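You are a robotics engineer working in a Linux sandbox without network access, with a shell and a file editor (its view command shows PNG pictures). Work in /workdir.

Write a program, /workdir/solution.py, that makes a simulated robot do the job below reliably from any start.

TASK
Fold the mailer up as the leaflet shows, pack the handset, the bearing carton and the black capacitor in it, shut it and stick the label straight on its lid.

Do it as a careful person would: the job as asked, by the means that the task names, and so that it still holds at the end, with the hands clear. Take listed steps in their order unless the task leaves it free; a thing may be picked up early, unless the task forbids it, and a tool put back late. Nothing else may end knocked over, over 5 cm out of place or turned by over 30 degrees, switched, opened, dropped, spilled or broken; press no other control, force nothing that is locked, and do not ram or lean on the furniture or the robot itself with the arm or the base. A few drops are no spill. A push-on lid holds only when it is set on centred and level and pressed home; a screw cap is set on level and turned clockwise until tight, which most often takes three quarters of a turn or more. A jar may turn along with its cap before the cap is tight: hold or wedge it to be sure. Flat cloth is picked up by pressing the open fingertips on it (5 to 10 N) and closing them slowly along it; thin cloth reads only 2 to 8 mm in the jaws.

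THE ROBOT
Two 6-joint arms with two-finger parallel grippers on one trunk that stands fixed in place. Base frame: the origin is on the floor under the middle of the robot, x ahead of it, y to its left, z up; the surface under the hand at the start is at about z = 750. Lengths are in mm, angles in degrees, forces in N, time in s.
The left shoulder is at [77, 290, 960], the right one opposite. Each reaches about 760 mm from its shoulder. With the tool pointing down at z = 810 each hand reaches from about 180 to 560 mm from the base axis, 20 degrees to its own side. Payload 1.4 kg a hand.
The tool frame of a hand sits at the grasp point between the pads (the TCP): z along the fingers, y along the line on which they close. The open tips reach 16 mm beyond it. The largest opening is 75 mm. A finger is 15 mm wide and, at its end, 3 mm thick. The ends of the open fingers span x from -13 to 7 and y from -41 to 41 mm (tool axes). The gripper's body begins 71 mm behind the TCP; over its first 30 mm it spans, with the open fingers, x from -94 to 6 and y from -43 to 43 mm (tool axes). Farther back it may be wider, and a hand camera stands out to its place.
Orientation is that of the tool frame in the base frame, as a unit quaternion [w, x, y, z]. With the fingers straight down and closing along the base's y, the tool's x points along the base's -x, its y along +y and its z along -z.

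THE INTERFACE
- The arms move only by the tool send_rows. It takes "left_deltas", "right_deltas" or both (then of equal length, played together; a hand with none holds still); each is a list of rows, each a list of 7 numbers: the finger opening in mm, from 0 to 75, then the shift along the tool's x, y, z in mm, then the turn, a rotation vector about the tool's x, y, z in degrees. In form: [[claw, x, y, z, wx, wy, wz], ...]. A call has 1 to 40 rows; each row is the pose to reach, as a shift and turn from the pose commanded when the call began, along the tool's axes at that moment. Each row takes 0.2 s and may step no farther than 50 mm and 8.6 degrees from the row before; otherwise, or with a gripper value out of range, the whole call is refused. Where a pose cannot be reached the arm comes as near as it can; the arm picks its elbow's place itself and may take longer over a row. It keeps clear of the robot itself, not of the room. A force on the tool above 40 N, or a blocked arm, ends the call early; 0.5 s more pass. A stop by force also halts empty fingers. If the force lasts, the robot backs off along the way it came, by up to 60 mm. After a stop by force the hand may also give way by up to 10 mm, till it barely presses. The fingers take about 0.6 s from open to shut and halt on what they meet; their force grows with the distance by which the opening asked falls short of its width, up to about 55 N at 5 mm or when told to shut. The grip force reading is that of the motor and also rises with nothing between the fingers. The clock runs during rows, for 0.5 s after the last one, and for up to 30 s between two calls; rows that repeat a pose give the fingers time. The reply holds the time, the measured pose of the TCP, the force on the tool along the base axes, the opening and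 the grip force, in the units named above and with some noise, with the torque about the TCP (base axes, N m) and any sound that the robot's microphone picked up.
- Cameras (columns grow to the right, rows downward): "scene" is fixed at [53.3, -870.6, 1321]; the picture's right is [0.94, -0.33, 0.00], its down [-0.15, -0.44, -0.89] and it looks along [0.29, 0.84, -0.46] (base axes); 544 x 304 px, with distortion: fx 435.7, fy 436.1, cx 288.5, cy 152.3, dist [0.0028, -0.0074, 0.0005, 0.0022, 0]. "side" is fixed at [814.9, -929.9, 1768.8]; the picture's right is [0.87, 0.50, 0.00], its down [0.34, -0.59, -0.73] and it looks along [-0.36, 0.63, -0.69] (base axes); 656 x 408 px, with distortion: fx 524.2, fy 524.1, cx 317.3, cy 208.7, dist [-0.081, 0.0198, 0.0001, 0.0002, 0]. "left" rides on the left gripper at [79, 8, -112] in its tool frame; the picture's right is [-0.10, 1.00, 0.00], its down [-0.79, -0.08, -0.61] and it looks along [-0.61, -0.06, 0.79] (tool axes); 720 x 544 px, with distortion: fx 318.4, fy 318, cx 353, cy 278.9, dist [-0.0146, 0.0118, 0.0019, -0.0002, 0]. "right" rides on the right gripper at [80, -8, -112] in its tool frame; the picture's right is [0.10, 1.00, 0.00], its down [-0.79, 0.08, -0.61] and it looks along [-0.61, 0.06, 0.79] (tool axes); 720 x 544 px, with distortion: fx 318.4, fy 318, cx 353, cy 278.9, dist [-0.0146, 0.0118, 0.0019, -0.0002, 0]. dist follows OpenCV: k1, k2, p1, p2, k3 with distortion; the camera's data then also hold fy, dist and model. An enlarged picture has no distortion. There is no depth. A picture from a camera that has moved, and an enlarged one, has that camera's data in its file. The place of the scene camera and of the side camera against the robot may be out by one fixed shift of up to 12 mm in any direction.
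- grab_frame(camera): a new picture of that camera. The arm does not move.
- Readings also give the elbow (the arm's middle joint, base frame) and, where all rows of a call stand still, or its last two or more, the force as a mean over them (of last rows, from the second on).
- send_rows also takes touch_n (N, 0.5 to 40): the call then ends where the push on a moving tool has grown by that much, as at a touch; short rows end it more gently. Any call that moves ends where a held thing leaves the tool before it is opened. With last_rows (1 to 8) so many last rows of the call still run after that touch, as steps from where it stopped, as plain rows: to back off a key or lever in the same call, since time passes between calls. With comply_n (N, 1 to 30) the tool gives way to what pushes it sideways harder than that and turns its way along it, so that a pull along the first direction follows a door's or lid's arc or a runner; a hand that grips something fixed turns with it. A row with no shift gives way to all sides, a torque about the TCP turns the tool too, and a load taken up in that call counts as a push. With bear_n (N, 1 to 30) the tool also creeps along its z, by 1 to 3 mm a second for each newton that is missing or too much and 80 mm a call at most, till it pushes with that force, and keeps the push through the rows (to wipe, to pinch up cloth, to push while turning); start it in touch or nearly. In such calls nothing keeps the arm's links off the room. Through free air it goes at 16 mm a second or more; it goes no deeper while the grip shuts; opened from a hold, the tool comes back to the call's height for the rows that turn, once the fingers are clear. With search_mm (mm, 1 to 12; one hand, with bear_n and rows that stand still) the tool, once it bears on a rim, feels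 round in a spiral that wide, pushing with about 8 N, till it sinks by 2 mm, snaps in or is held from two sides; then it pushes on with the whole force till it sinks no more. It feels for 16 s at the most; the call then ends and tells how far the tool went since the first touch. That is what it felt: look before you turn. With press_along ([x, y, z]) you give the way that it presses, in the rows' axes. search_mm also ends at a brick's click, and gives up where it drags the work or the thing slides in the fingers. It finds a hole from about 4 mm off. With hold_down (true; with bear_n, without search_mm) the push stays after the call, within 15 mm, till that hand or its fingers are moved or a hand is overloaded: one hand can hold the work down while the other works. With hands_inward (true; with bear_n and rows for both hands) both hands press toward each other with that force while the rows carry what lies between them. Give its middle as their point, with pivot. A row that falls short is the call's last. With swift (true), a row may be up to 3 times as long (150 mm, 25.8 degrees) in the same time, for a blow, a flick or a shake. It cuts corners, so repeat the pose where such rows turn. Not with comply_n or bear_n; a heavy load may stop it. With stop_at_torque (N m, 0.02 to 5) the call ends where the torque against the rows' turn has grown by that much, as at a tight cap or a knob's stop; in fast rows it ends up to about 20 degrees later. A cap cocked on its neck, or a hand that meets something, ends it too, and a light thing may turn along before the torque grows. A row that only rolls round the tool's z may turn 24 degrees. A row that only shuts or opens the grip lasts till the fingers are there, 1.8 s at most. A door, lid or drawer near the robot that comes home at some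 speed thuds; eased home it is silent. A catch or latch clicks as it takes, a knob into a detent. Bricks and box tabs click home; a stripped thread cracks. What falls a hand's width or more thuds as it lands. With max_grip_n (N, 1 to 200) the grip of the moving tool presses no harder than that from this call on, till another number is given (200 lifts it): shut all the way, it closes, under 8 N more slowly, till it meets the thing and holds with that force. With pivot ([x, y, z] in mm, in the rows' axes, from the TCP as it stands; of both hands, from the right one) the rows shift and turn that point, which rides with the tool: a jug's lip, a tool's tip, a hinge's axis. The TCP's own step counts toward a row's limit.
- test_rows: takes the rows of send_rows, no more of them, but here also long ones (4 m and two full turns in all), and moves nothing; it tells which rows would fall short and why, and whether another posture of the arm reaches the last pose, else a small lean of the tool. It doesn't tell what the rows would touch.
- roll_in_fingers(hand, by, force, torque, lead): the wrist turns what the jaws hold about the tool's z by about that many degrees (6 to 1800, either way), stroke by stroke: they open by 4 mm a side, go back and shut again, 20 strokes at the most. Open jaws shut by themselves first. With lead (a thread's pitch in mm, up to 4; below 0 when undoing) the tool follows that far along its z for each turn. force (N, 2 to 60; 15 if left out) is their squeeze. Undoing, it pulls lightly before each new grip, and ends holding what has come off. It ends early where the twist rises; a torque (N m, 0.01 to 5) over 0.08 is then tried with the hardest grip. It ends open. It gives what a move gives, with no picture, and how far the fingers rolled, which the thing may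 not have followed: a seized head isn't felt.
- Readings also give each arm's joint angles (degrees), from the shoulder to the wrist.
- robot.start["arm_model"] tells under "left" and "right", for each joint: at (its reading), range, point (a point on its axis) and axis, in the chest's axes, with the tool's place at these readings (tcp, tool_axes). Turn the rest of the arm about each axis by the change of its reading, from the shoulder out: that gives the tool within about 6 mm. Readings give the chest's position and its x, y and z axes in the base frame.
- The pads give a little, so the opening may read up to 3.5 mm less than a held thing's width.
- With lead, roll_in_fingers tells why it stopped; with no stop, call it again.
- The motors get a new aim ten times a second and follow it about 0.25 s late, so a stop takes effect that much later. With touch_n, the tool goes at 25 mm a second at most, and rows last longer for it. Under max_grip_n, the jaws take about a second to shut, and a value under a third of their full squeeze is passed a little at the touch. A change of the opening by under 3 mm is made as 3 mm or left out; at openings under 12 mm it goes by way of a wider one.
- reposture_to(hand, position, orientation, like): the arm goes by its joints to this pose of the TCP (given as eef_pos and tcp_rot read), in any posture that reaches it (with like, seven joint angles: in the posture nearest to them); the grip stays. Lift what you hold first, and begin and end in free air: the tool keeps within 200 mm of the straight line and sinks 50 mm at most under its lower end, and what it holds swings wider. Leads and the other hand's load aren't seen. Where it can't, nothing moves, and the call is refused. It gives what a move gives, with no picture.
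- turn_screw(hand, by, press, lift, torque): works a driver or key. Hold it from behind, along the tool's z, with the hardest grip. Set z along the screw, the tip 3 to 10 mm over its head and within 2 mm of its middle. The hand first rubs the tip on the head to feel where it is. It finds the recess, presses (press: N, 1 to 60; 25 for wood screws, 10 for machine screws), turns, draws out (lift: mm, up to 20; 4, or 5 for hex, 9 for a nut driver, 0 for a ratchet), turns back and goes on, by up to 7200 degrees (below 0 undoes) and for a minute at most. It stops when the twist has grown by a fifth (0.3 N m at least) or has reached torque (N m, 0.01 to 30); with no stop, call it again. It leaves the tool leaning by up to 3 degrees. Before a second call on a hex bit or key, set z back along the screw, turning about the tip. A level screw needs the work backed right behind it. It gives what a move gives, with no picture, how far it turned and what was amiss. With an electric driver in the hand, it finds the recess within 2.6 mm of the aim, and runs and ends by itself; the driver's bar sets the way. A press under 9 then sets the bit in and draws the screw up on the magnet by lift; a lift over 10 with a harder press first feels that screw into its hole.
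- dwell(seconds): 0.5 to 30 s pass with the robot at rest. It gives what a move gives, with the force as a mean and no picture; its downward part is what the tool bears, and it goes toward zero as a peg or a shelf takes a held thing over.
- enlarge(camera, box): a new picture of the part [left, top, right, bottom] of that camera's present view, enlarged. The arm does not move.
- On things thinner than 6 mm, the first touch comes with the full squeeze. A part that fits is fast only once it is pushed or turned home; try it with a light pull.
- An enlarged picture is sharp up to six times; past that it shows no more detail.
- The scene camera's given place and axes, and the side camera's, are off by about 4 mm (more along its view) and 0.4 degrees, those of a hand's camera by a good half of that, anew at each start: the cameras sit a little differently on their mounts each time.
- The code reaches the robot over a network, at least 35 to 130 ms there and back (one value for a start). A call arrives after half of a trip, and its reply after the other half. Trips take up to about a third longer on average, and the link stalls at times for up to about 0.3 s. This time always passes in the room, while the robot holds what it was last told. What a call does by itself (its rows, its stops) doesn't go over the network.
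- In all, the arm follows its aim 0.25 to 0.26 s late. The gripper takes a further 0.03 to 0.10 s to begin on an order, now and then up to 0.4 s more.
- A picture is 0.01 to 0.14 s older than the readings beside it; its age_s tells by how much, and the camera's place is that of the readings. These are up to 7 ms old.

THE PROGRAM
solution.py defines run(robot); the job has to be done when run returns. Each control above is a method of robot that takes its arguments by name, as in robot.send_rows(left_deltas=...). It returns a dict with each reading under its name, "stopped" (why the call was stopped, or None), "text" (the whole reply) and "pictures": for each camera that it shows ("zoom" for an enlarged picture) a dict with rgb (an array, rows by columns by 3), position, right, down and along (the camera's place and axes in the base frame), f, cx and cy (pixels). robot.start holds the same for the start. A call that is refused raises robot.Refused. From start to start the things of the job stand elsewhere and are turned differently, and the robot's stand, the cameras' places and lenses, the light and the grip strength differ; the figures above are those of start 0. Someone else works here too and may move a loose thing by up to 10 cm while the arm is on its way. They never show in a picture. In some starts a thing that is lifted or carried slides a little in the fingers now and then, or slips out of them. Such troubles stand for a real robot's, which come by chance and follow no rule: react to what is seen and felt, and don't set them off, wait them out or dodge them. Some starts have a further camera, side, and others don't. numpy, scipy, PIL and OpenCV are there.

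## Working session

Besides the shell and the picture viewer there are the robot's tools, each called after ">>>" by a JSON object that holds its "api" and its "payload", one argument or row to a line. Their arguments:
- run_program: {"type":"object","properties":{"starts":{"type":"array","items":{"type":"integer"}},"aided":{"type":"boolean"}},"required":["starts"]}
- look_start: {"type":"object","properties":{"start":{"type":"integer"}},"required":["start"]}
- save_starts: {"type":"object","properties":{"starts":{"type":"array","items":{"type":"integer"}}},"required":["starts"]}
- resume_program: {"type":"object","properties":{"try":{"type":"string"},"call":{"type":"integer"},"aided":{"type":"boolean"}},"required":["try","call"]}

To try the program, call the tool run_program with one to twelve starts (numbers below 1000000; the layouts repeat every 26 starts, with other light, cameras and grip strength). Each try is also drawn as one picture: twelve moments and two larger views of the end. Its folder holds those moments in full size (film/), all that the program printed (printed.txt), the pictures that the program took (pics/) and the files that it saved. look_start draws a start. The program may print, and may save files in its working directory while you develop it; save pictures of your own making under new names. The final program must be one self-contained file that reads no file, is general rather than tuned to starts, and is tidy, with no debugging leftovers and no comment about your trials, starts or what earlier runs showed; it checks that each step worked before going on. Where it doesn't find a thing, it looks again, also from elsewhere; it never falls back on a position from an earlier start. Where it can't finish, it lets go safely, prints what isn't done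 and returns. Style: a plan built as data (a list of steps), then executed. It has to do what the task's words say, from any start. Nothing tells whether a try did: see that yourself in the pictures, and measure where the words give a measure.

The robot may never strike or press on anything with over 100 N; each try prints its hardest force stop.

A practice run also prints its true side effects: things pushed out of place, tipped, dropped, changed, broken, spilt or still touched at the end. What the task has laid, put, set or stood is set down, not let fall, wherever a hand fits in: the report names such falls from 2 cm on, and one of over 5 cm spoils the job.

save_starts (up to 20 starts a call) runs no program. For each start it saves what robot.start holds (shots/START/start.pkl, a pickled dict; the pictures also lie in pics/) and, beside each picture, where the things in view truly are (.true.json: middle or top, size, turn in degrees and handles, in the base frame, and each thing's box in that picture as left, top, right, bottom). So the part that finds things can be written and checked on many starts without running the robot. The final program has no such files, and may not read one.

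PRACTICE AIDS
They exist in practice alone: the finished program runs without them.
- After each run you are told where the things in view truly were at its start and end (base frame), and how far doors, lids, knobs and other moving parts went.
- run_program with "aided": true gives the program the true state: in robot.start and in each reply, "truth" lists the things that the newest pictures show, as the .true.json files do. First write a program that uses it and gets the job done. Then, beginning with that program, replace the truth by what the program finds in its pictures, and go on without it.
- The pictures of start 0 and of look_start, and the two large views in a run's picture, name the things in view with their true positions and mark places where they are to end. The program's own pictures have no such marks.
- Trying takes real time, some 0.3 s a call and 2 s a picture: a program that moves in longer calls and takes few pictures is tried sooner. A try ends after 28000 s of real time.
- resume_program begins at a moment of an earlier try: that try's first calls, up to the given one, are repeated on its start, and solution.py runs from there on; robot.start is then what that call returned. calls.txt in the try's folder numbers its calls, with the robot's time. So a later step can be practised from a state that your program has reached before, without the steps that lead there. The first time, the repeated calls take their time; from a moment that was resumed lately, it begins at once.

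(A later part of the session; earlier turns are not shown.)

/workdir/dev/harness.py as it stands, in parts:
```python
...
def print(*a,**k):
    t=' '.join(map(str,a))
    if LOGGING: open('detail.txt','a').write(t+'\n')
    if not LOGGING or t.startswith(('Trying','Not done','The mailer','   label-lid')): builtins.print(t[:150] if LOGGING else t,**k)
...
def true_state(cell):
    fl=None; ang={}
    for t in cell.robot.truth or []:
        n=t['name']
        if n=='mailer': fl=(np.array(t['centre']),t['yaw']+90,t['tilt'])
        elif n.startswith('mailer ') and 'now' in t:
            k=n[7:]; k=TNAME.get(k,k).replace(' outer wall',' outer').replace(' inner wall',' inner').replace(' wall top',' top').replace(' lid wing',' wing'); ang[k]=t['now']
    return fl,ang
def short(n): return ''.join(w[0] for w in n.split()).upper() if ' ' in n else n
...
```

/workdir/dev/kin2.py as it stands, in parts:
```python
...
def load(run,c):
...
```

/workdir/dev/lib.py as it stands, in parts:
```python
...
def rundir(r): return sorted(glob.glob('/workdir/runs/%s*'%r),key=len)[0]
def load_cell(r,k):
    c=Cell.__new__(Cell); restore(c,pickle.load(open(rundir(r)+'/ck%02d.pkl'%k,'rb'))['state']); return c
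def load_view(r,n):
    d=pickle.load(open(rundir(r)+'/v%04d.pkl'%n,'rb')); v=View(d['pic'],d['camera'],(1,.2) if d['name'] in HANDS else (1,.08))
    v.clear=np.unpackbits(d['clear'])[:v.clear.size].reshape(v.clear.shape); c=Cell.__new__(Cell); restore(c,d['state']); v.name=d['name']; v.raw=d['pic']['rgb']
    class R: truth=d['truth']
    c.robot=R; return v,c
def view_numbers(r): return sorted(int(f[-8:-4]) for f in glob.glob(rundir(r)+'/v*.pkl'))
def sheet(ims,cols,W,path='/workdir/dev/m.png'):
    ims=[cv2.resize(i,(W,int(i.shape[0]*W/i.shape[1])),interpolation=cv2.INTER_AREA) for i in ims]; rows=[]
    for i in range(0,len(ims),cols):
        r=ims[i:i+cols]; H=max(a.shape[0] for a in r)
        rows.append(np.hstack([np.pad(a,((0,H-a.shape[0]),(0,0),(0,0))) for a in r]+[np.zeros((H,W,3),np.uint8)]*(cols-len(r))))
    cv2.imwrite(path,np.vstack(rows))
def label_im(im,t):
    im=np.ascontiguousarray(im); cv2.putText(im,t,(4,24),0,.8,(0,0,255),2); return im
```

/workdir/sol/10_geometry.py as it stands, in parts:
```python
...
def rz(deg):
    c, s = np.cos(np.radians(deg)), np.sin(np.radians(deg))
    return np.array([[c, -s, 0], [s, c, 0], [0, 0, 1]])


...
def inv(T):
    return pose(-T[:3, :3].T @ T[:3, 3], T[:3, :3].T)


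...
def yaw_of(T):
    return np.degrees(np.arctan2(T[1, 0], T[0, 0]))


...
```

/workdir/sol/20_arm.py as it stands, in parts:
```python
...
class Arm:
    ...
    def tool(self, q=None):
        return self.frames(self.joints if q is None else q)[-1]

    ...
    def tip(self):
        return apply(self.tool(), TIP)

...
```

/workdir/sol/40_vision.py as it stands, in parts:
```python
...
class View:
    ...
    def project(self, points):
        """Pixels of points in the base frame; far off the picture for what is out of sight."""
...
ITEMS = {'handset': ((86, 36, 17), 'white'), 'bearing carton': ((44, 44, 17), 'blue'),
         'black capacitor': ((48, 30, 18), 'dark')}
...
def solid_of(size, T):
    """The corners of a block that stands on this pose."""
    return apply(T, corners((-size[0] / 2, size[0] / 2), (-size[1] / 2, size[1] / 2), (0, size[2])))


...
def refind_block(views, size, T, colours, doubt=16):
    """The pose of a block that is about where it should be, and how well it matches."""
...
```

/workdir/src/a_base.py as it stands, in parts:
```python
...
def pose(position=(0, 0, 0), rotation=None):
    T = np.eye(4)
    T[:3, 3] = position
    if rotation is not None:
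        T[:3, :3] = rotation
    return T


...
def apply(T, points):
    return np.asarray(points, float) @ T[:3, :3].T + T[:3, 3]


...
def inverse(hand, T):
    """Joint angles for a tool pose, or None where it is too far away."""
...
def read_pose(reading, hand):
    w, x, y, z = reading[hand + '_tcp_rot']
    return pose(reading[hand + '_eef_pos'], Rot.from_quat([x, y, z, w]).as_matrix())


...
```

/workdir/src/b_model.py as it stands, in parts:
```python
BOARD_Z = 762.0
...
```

```bash
cd /workdir; cat > dev/e50.py <<'EOF'
exec(open('/workdir/dev/lib.py').read())
import re,os
side='left'
for r in sys.argv[1:]:
    d=rundir(r)
    t=open(d+'/detail.txt').read()
    a=re.search(r'== (\d+) fold_back_ear %s \(call (\d+)\)'%side,t)
    c=load_cell(r,int(a[1])); A=c.arms[side]
    L=[(n,x) for n,x in pickle.load(open(d+'/log.pkl','rb')) if n>int(a[2])][:6]
    print(r)
    for n,x in L:
        A.joints=inverse(side,read_pose(x,side))
        class R: truth=x.get('truth')
        c.robot=R; fl,ang=true_state(c)
        p=apply(inv(c.mailer.floor),A.tip())
        print(' ',n,p,np.array(x['left_ft_force']),fl,{short(k):v for k,v in ang.items() if k in ('back','front','left back ear','left outer','lid','left wing','tuck')})
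EOF
python3 dev/e50.py 110_start399 110_start400 110_start392 110_start394 | sed "s/array//; s/'//g"
```

```text
110_start399
  291 [ 74.2 151.3  39.1] [-2.2  0.5  2.4] (([427.,   0., 763.]), 0.0, 0) {front: 89.3, LBE: -2.6, LW: -1.6, LO: 0.6, back: 85.0}
  293 [ 63.7 117.1  14.5] [ 5.7  1.2 -2.4] (([427.,   0., 763.]), 0.0, 0) {LBE: 3.5, front: 89.2, LO: 0.6, LW: -1.6, back: 85.0}
  295 [ 55.5 117.2  18.3] [ 3.2  0.8 -1.1] (([427.,   0., 763.]), 0.0, 0) {LBE: 15.9, front: 89.2, LO: 0.6, LW: -1.6, back: 88.7}
  297 [ 47.7 115.6  21.6] [ 4.9  2.4 -0.9] (([427.,   0., 763.]), 0.0, 0) {LBE: 25.4, front: 89.3, LO: -0.0, LW: -1.6, back: 94.1}
  299 [ 47.8 108.6  26.8] [ 6.3  2.  -1.4] (([427.,   0., 765.]), 0.0, 2) {LBE: 26.2, front: 91.1, LO: 0.0, LW: -1.6, back: 94.0}
  301 [ 46.7 106.6  26.4] [ 3.4  2.2 -0.2] (([427.,   0., 766.]), 1.0, 3) {LBE: 26.5, front: 92.2, LO: 0.0, LW: -1.6, back: 94.0}
110_start400
  365 [ 72.3 149.9  41.2] [-4.3 -0.8  1.4] (([430., -40., 763.]), 4.0, 0) {front: 89.4, LBE: -1.2, LW: 1.8, LO: 0.0, back: 84.4}
  367 [ 63.  117.   16.1] [ 2.8  0.7 -1. ] (([430., -40., 763.]), 4.0, 0) {LBE: 5.9, front: 89.4, LO: 0.0, LW: 1.8, back: 84.4}
  369 [ 55.1 118.   19.6] [ 5.4  0.5 -2.6] (([430., -40., 763.]), 4.0, 0) {LBE: 16.3, front: 89.4, LO: 0.0, LW: 1.8, back: 89.0}
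  371 [ 40.8 113.4  18.9] [ 0.1  1.3 -0.8] (([430., -40., 763.]), 4.0, 0) {LBE: 38.8, front: 89.4, LO: 0.0, LW: 1.8, back: 90.8}
  373 [ 31.  105.8  18.7] [ 3.8  0.6 -2.4] (([430., -40., 763.]), 4.0, 0) {LBE: 57.6, LO: 0.0, front: 89.4, LW: 1.8, back: 90.8}
  375 [25.9 96.4 18.6] [ 1.5  1.5 -1.2] (([430., -40., 763.]), 4.0, 0) {LBE: 75.1, LO: 0.0, front: 89.4, LW: 1.8, back: 90.8}
110_start392
  359 [ 73.2 150.2  37.8] [-4.7 -2.   1.4] (([420.,  49., 763.]), 0.0, 0) {front: 89.4, LBE: -1.2, LO: 0.5, LW: 4.8, back: 87.3}
  361 [ 63.6 116.6  15.6] [ 4.6  1.5 -1.9] (([420.,  49., 763.]), 0.0, 0) {LBE: 3.1, front: 89.4, LO: 0.5, LW: 4.8, back: 87.3}
  363 [ 53.7 116.8  17.7] [ 6.1  2.4 -2.6] (([420.,  49., 763.]), 0.0, 0) {LBE: 20.6, front: 89.4, LO: 0.5, LW: 4.7, back: 87.3}
  365 [ 42.8 115.   17.7] [ 5.3  3.  -2.8] (([420.,  49., 763.]), 0.0, 0) {LBE: 36.6, front: 89.4, LO: 0.5, LW: 4.7, back: 87.3}
  367 [ 32.2 106.3  18.9] [ 2.2  1.1 -2. ] (([420.,  49., 763.]), 0.0, 0) {LBE: 57.6, LO: 0.5, front: 89.4, LW: 4.7, back: 87.3}
  369 [25.1 94.1 20.8] [ 2.8  1.3 -1.6] (([420.,  49., 763.]), 0.0, 0) {LBE: 80.7, LO: 0.5, front: 89.4, LW: 4.7, back: 87.3}
110_start394
  273 [ 80.1 142.5  50.5] [-6.3  0.4  0.4] (([437.,  -6., 763.]), 3.0, 0) {front: 88.9, LBE: -1.8, LW: 0.4, LO: 0.0, back: 84.0}
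  275 [ 64.5 116.7  17.8] [ 7.2  0.6 -1.7] (([437.,  -6., 763.]), 3.0, 0) {LBE: 3.8, front: 88.9, LO: 0.0, LW: 0.4}
  277 [ 54.4 118.   17.3] [ 4.2 -1.2 -2.1] (([437.,  -6., 763.]), 3.0, 0) {LBE: 21.5, front: 89.4, LO: 0.0, LW: 0.4, back: 84.5}
  279 [ 43.  115.2  18.3] [ 2.8  1.1 -2.5] (([437.,  -6., 763.]), 3.0, 0) {LBE: 36.8, front: 88.9, LO: 0.0, LW: 0.4, back: 84.5}
  281 [ 31.5 106.5  19.2] [ 2.6  1.2 -0.9] (([437.,  -6., 763.]), 3.0, 0) {LBE: 57.0, LO: 0.0, front: 88.9, LW: 0.4, back: 84.5}
  283 [24.8 95.9 21.2] [ 1.5  0.6 -0.6] (([437.,  -6., 763.]), 3.0, 0) {LBE: 75.8, LO: 0.0, front: 88.9, LW: 0.4, back: 84.5}
```

```bash
cd /workdir; cat > dev/e51.py <<'EOF'
exec(open('/workdir/dev/lib.py').read())
r='110_start395'
ims=[]
for n in view_numbers(r):
    if 735<n<762 or 804<n<850:
        v,c=load_view(r,n)
        T={t['name']:t for t in c.robot.truth}
        A=c.arms['left']
        print(n,v.name,'believed',c.items['handset'][:3,3],'%.0f'%yaw_of(c.items['handset']),'true',apply(c.to_world,T['handset']['centre']) if 'handset' in T else None,T.get('handset',{}).get('yaw'),'tip',A.tip(),'z',A.tool()[:3,2]*10,'box',c.mailer.floor[:2,3])
        if v.name=='left': ims.append(label_im(v.raw[:,:,::-1].copy(),'%d'%n))
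sheet(ims[:8],4,450)
print(ITEMS)
c=load_view(r,751)[1]; A=c.arms['left']
for n,x in pickle.load(open(rundir(r)+'/log.pkl','rb')):
    if 745<n<770:
        A.joints=inverse('left',read_pose(x,'left')); T={t['name']:t for t in x['truth']}
        print(n,A.tip(),x['left_gripper_width'],apply(c.to_world,T['handset']['centre']) if 'handset' in T else None,T.get('handset',{}).get('yaw'),T.get('handset',{}).get('tilt'))
EOF
python3 dev/e51.py
```

```text
738 left believed [267.  222.2 762. ] -77 true [263.2 232.5 770. ] -167.0 tip [263.8 233.  802.1] z [ 1.1 -4.8 -8.7] box [423.6 -25.1]
751 left believed [269.6 215.4 762. ] -77 true [264.2 232.5 771. ] -167.0 tip [268.1 225.6 771.7] z [ 1.2 -4.9 -8.7] box [423.6 -25.1]
756 left believed [269.6 215.4 762. ] -77 true [405.6 -19.9 856. ] -91.0 tip [412.8 -19.1 856.3] z [ 5.  -0.  -8.7] box [423.6 -25.1]
757 scene believed [269.6 215.4 762. ] -77 true [405.6 -19.9 856. ] -91.0 tip [412.8 -19.1 856.3] z [ 5.  -0.  -8.7] box [423.6 -25.1]
758 side believed [269.6 215.4 762. ] -77 true [405.6 -19.9 856. ] -91.0 tip [412.8 -19.1 856.3] z [ 5.  -0.  -8.7] box [423.6 -25.1]
809 left believed [269.6 215.4 762. ] -77 true [268.2 229.5 770. ] -166.0 tip [267.9 226.5 855.8] z [ 1.2 -4.8 -8.7] box [406.  -19.9]
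812 left believed [271.8 220.5 762. ] -76 true [268.2 229.5 770. ] -166.0 tip [268.2 231.8 802.1] z [ 1.2 -4.8 -8.7] box [406.  -19.9]
825 left believed [274.8 212.5 762. ] -76 true [269.2 230.5 771. ] -166.0 tip [272.9 222.3 770.3] z [ 1.3 -4.8 -8.7] box [406.  -19.9]
830 left believed [274.8 212.5 762. ] -76 true [384.6 -11.8 854. ] -94.0 tip [392.7 -11.5 853.3] z [ 4.8 -0.2 -8.8] box [406.  -19.9]
831 scene believed [274.8 212.5 762. ] -76 true [384.6 -11.8 854. ] -94.0 tip [392.7 -11.5 853.3] z [ 4.8 -0.2 -8.8] box [406.  -19.9]
832 side believed [274.8 212.5 762. ] -76 true [384.6 -11.8 854. ] -94.0 tip [392.7 -11.5 853.3] z [ 4.8 -0.2 -8.8] box [406.  -19.9]
843 left believed [407.3 -14.9 763.9] -3 true [391.6 -13.8 775. ] -92.0 tip [399.  -14.3 773. ] z [ 4.9 -0.3 -8.7] box [406.  -19.9]
{'handset': ((86, 36, 17), 'white'), 'bearing carton': ((44, 44, 17), 'blue'), 'black capacitor': ((48, 30, 18), 'dark')}
746 [266.6 225.7 773.4] 61.8 [263.2 232.5 770. ] -167.0 0
748 [268.9 225.8 772.8] 61.8 [263.2 232.5 770. ] -167.0 0
750 [268.1 225.6 771.7] 35.5 [264.2 232.5 771. ] -167.0 0
753 [265.3 226.5 800.9] 35.5 [262.2 233.5 800. ] -167.0 1
755 [412.8 -19.1 856.3] 35.5 [405.6 -19.9 856. ] -91.0 0
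760 [416.2 -21.1 799.3] 35.7 [406.6 -20.9 803. ] -90.0 34
762 [413.4 -19.3 794. ] 35.5 [403.6 -19.9 795. ] -90.0 34
764 [413.4 -19.2 794.1] 35.5 [404.6 -19.9 794. ] -90.0 31
766 [419.4 -24.6 784.2] 35.5 [411.6 -24.9 785. ] -90.0 17
768 [265.3 225.5 801.1] 35.5 [262.2 233.5 801. ] -167.0 18
```

View /workdir/dev/m.png

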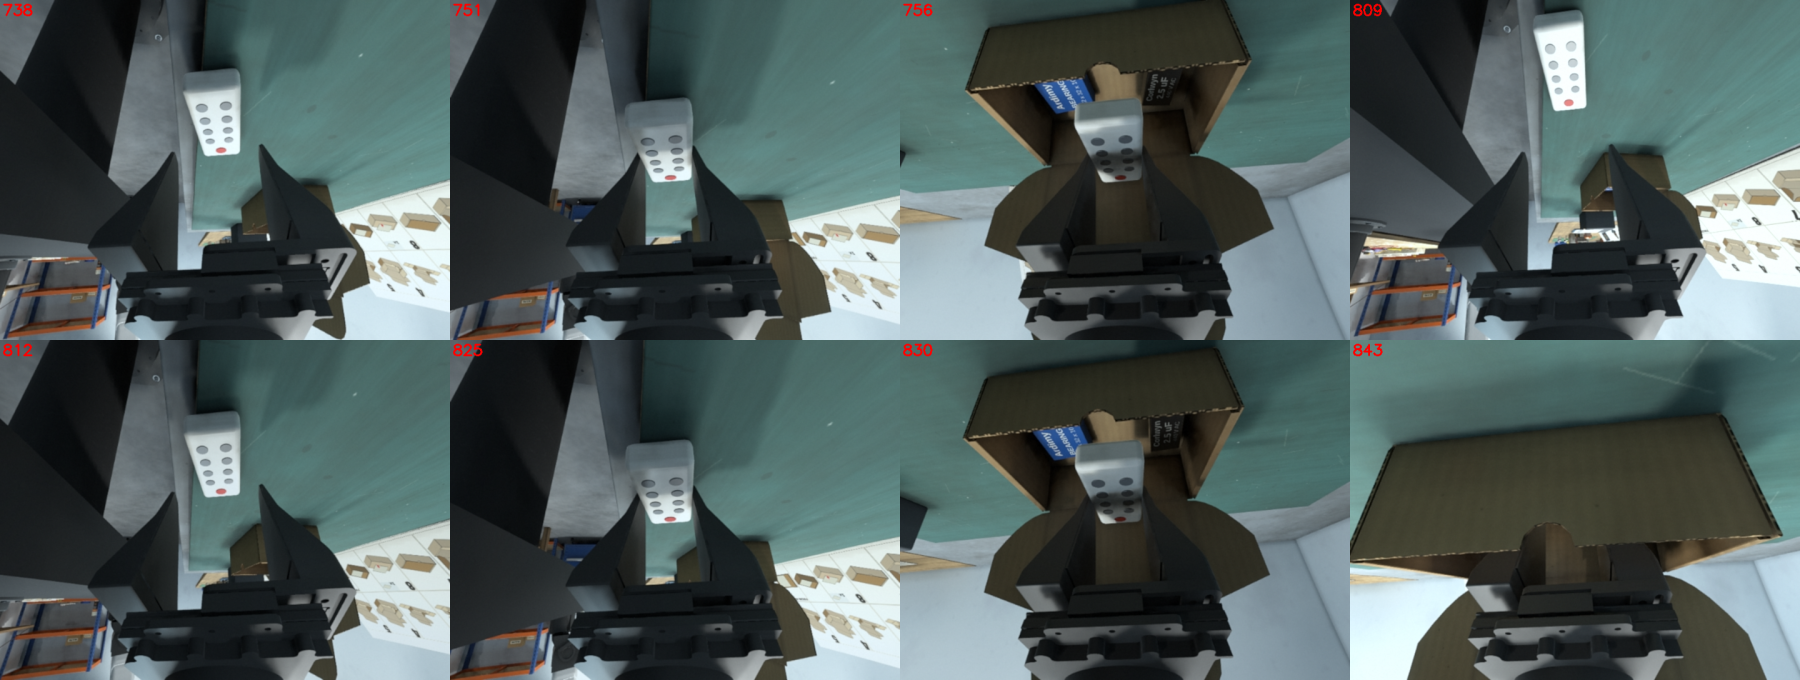

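```bash
cd /workdir; sed -n 1,62p sol/40_vision.py; sed -n '/^def solid_of/,/^def find_board_edge/p' sol/40_vision.py | head -70; cat > dev/e52.py <<'EOF'
exec(open('/workdir/dev/lib.py').read())
r='110_start395'
ims=[]
for n in (738,809):
    v,c=load_view(r,n)
    size,col=ITEMS['handset']
    T,m=refind_block([v],size,c.items['handset'],('thing',col)); print(T[:3,3],m)
    t={t['name']:t for t in c.robot.truth}['handset']; p=apply(c.to_world,t['centre'])
    Tt=pose((*p[:2],BOARD_Z),rz(t['yaw']+90))
    im=v.raw[:,:,::-1].copy()
    for TT,cl in ((T,(0,0,255)),(Tt,(0,255,0))):
        cv2.polylines(im,[cv2.convexHull(v.project(solid_of(size,TT)).astype(np.int32))],True,cl,1)
    ims+=[im[:330,150:520],(np.dstack([v.white,v.thing,v.clear])*255).astype(np.uint8)[:330,150:520]]
sheet(ims,4,400)
EOF
python3 dev/e52.py
```

```text
# ---------------------------------------------------------------------------- pictures

BOARD_TINT = np.array([-0.29, 0.07])    # log(red / green), log(green / blue)
MAP_X, MAP_Y = (60, 900), (-620, 620)


def camera_pose(picture):
    axes = np.array([picture['right'], picture['down'], picture['along']]).T
    return pose(picture['position'], Rotation.from_matrix(axes).as_matrix())


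class View:
    """A picture, its camera, and which pixels show card, board, white, blue and black."""

    def __init__(self, picture, camera=None, doubt=(1.0, 0.2)):
        self.camera = camera_pose(picture) if camera is None else camera
        self.doubt = doubt
        self.focal = np.array([picture['f'], picture.get('fy', picture['f'])])
        self.centre = np.array([picture['cx'], picture['cy']])
        self.lens = picture.get('dist', np.zeros(5))
        self.rgb = cv2.GaussianBlur(picture['rgb'].astype(np.float32), (0, 0), 0.7)
        self.rgb *= max(1, 170 / np.percentile(self.rgb[::4, ::4, 1], 97).clip(20, None))
        self.size = np.array(self.rgb.shape[1::-1])
        self.clear = np.ones(self.rgb.shape[:2], np.uint8)
        logs = np.log(self.rgb + 4)
        tint = logs[..., :2] - logs[..., 1:]
        bright = self.rgb[..., 1]
        green = (tint[..., 1] - tint[..., 0] > 0.24) & (tint[..., 0] < -0.07) & (bright > 40)
        level = 108.0
        if green.mean() > 0.02:
            tint -= np.median(tint[green], axis=0) - BOARD_TINT
            level = np.median(bright[green])
        a, b = tint[..., 0], tint[..., 1]
        self.card = (a + b > 0.22) & (a > 0) & (bright > 0.22 * level)
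        self.board = (a < -0.15) & (abs(b - BOARD_TINT[1]) < 0.2) & (bright > 0.16 * level)
        self.white = (abs(a) < 0.13) & (abs(a + b) < 0.2) & (bright > 1.35 * level)
        self.blue = b < -0.2
        self.thing = ~self.board & ~self.card
        self.dark = (bright < np.where(self.thing, 1.3, 0.35) * level) & ~self.blue

    def project(self, points):
        """Pixels of points in the base frame; far off the picture for what is out of sight."""
        local = apply(inv(self.camera), points)
        x, y = (local[..., :2] / np.maximum(local[..., 2:], 5)).clip(-2, 2).T
        k1, k2, p1, p2 = self.lens[:4]
        r2 = x * x + y * y
        radial = 1 + k1 * r2 + k2 * r2 * r2
        bent = np.array([x * radial + 2 * p1 * x * y + p2 * (r2 + 2 * x * x),
                         y * radial + p1 * (r2 + 2 * y * y) + 2 * p2 * x * y]).T
        return bent * self.focal + self.centre

    def sample(self, image, pixels):
        return map_coordinates(image, [pixels[..., 1], pixels[..., 0]], order=1, output=np.float32)

    def sees(self, points):
        return self.sample(self.clear, self.project(points)) > 0.99

    def hide(self, solids):
        """Leave out what these convex solids cover."""
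        for solid in solids:
            if apply(inv(self.camera), solid)[:, 2].min() > 12:
                hull = cv2.convexHull(self.project(solid).round().astype(np.int32))
def solid_of(size, T):
    """The corners of a block that stands on this pose."""
    return apply(T, corners((-size[0] / 2, size[0] / 2), (-size[1] / 2, size[1] / 2), (0, size[2])))


def match_solid(views, colours, solid):
    """How well the outline of a convex solid parts its colours from the rest, from 0 to 1."""
    scores = []
    for view in views:
        hull = cv2.convexHull(view.project(solid).astype(np.float32))[:, 0]
        sides = np.roll(hull, -1, 0) - hull
        lengths = np.linalg.norm(sides, axis=1) + 1e-6
        outward = sides[:, ::-1] * (1, -1) / lengths[:, None]
        spots = hull[:, None, None] + np.linspace(0.1, 0.9, 9)[:, None, None] * sides[:, None, None]
        scale = max(1, view.focal[0] / apply(inv(view.camera), solid)[:, 2].mean())
        across = scale * np.array([0.7, 1.5, 3, 5])[:, None] * outward[:, None, None]
        clear = view.sample(view.clear, spots + across) * view.sample(view.clear, spots - across)
        images = [getattr(view, colour) for colour in colours]
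        contrast = sum(view.sample(image, spots - across) - view.sample(image, spots + across) for image in images).clip(-1, 1) * clear
        scores.append([(contrast.mean((1, 2)) @ lengths) / lengths.sum(), (clear.mean((1, 2)) @ lengths) / lengths.sum()])
    contrast, seen = np.sum(scores, axis=0)
    return contrast / max(seen, 0.8)


def find_block(views, colour, size, z, allowed, step=3):
    """The pose of a block that stands at height z, and how well its outline matches; in glare a dark one may look white."""
    kind = 'thing' if size[2] else colour
    plans = lambda name: np.array([view.plan(getattr(view, name), z + 0.8 * size[2], step) for view in views])
    share = lambda name: plans(name).sum(0) / np.maximum(plans('clear').sum(0), 1)
    tone = plans(colour).max(0)
    grid = np.meshgrid(np.arange(*MAP_X, step), np.arange(*MAP_Y, step), indexing='ij')
    evidence = np.where(allowed(*grid), (tone + share(kind)) / 2, 0) - (share('board') + share('card')) / 3
    outline = corners((-size[0] / 2, size[0] / 2), (-size[1] / 2, size[1] / 2), (0,))[[0, 1, 3, 2]]
    found = [(0.0, None, 0.0)]
    for _ in range(4):
        score, x, y, yaw = match_outlines(evidence, step, [outline], range(-90, 90, 10), 12)
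        covered = np.hypot(grid[0] - x, grid[1] - y) < size[1] / 2
        evidence[covered] = -1
        if score > 0 and allowed(x, y) and (colour == 'dark' or tone[covered].mean() > 0.15):
            T, match = refind_block(views, size, pose((x, y, z), rz(yaw)), {kind, colour}, 6)
            found.append((match + tone[covered].mean() / 2, T, match))
    return max(found, key=lambda entry: entry[0])[1:]


def refind_block(views, size, T, colours, doubt=16):
    """The pose of a block that is about where it should be, and how well it matches."""
    place = lambda p: T @ pose((p[0], p[1], 0), rz(p[2]))
    score = lambda p: match_solid(views, colours, solid_of(size, place(p))) - (p[0] ** 2 + p[1] ** 2) / 4000
    shifts = spaced(-doubt, doubt, 8)
    starts = sorted(product(shifts, shifts, (-14, 0, 14)), key=score)[-4:]
    found, value = max((climb(score, start, (4, 4, 6), 5) for start in starts), key=lambda summit: summit[1])
    return place(found), value


def find_board_end(view):
    """The farthest y at which the board is seen."""
    return MAP_Y[0] + 3 * np.flatnonzero(view.plan(view.board, BOARD_Z, 3).sum(0) > 20).max(initial=0)


def find_board_edge(views, y):
[269.6 215.4 762. ] 0.7303858156204224
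[271.8 220.5 762. ] 0.8327641491889953
```

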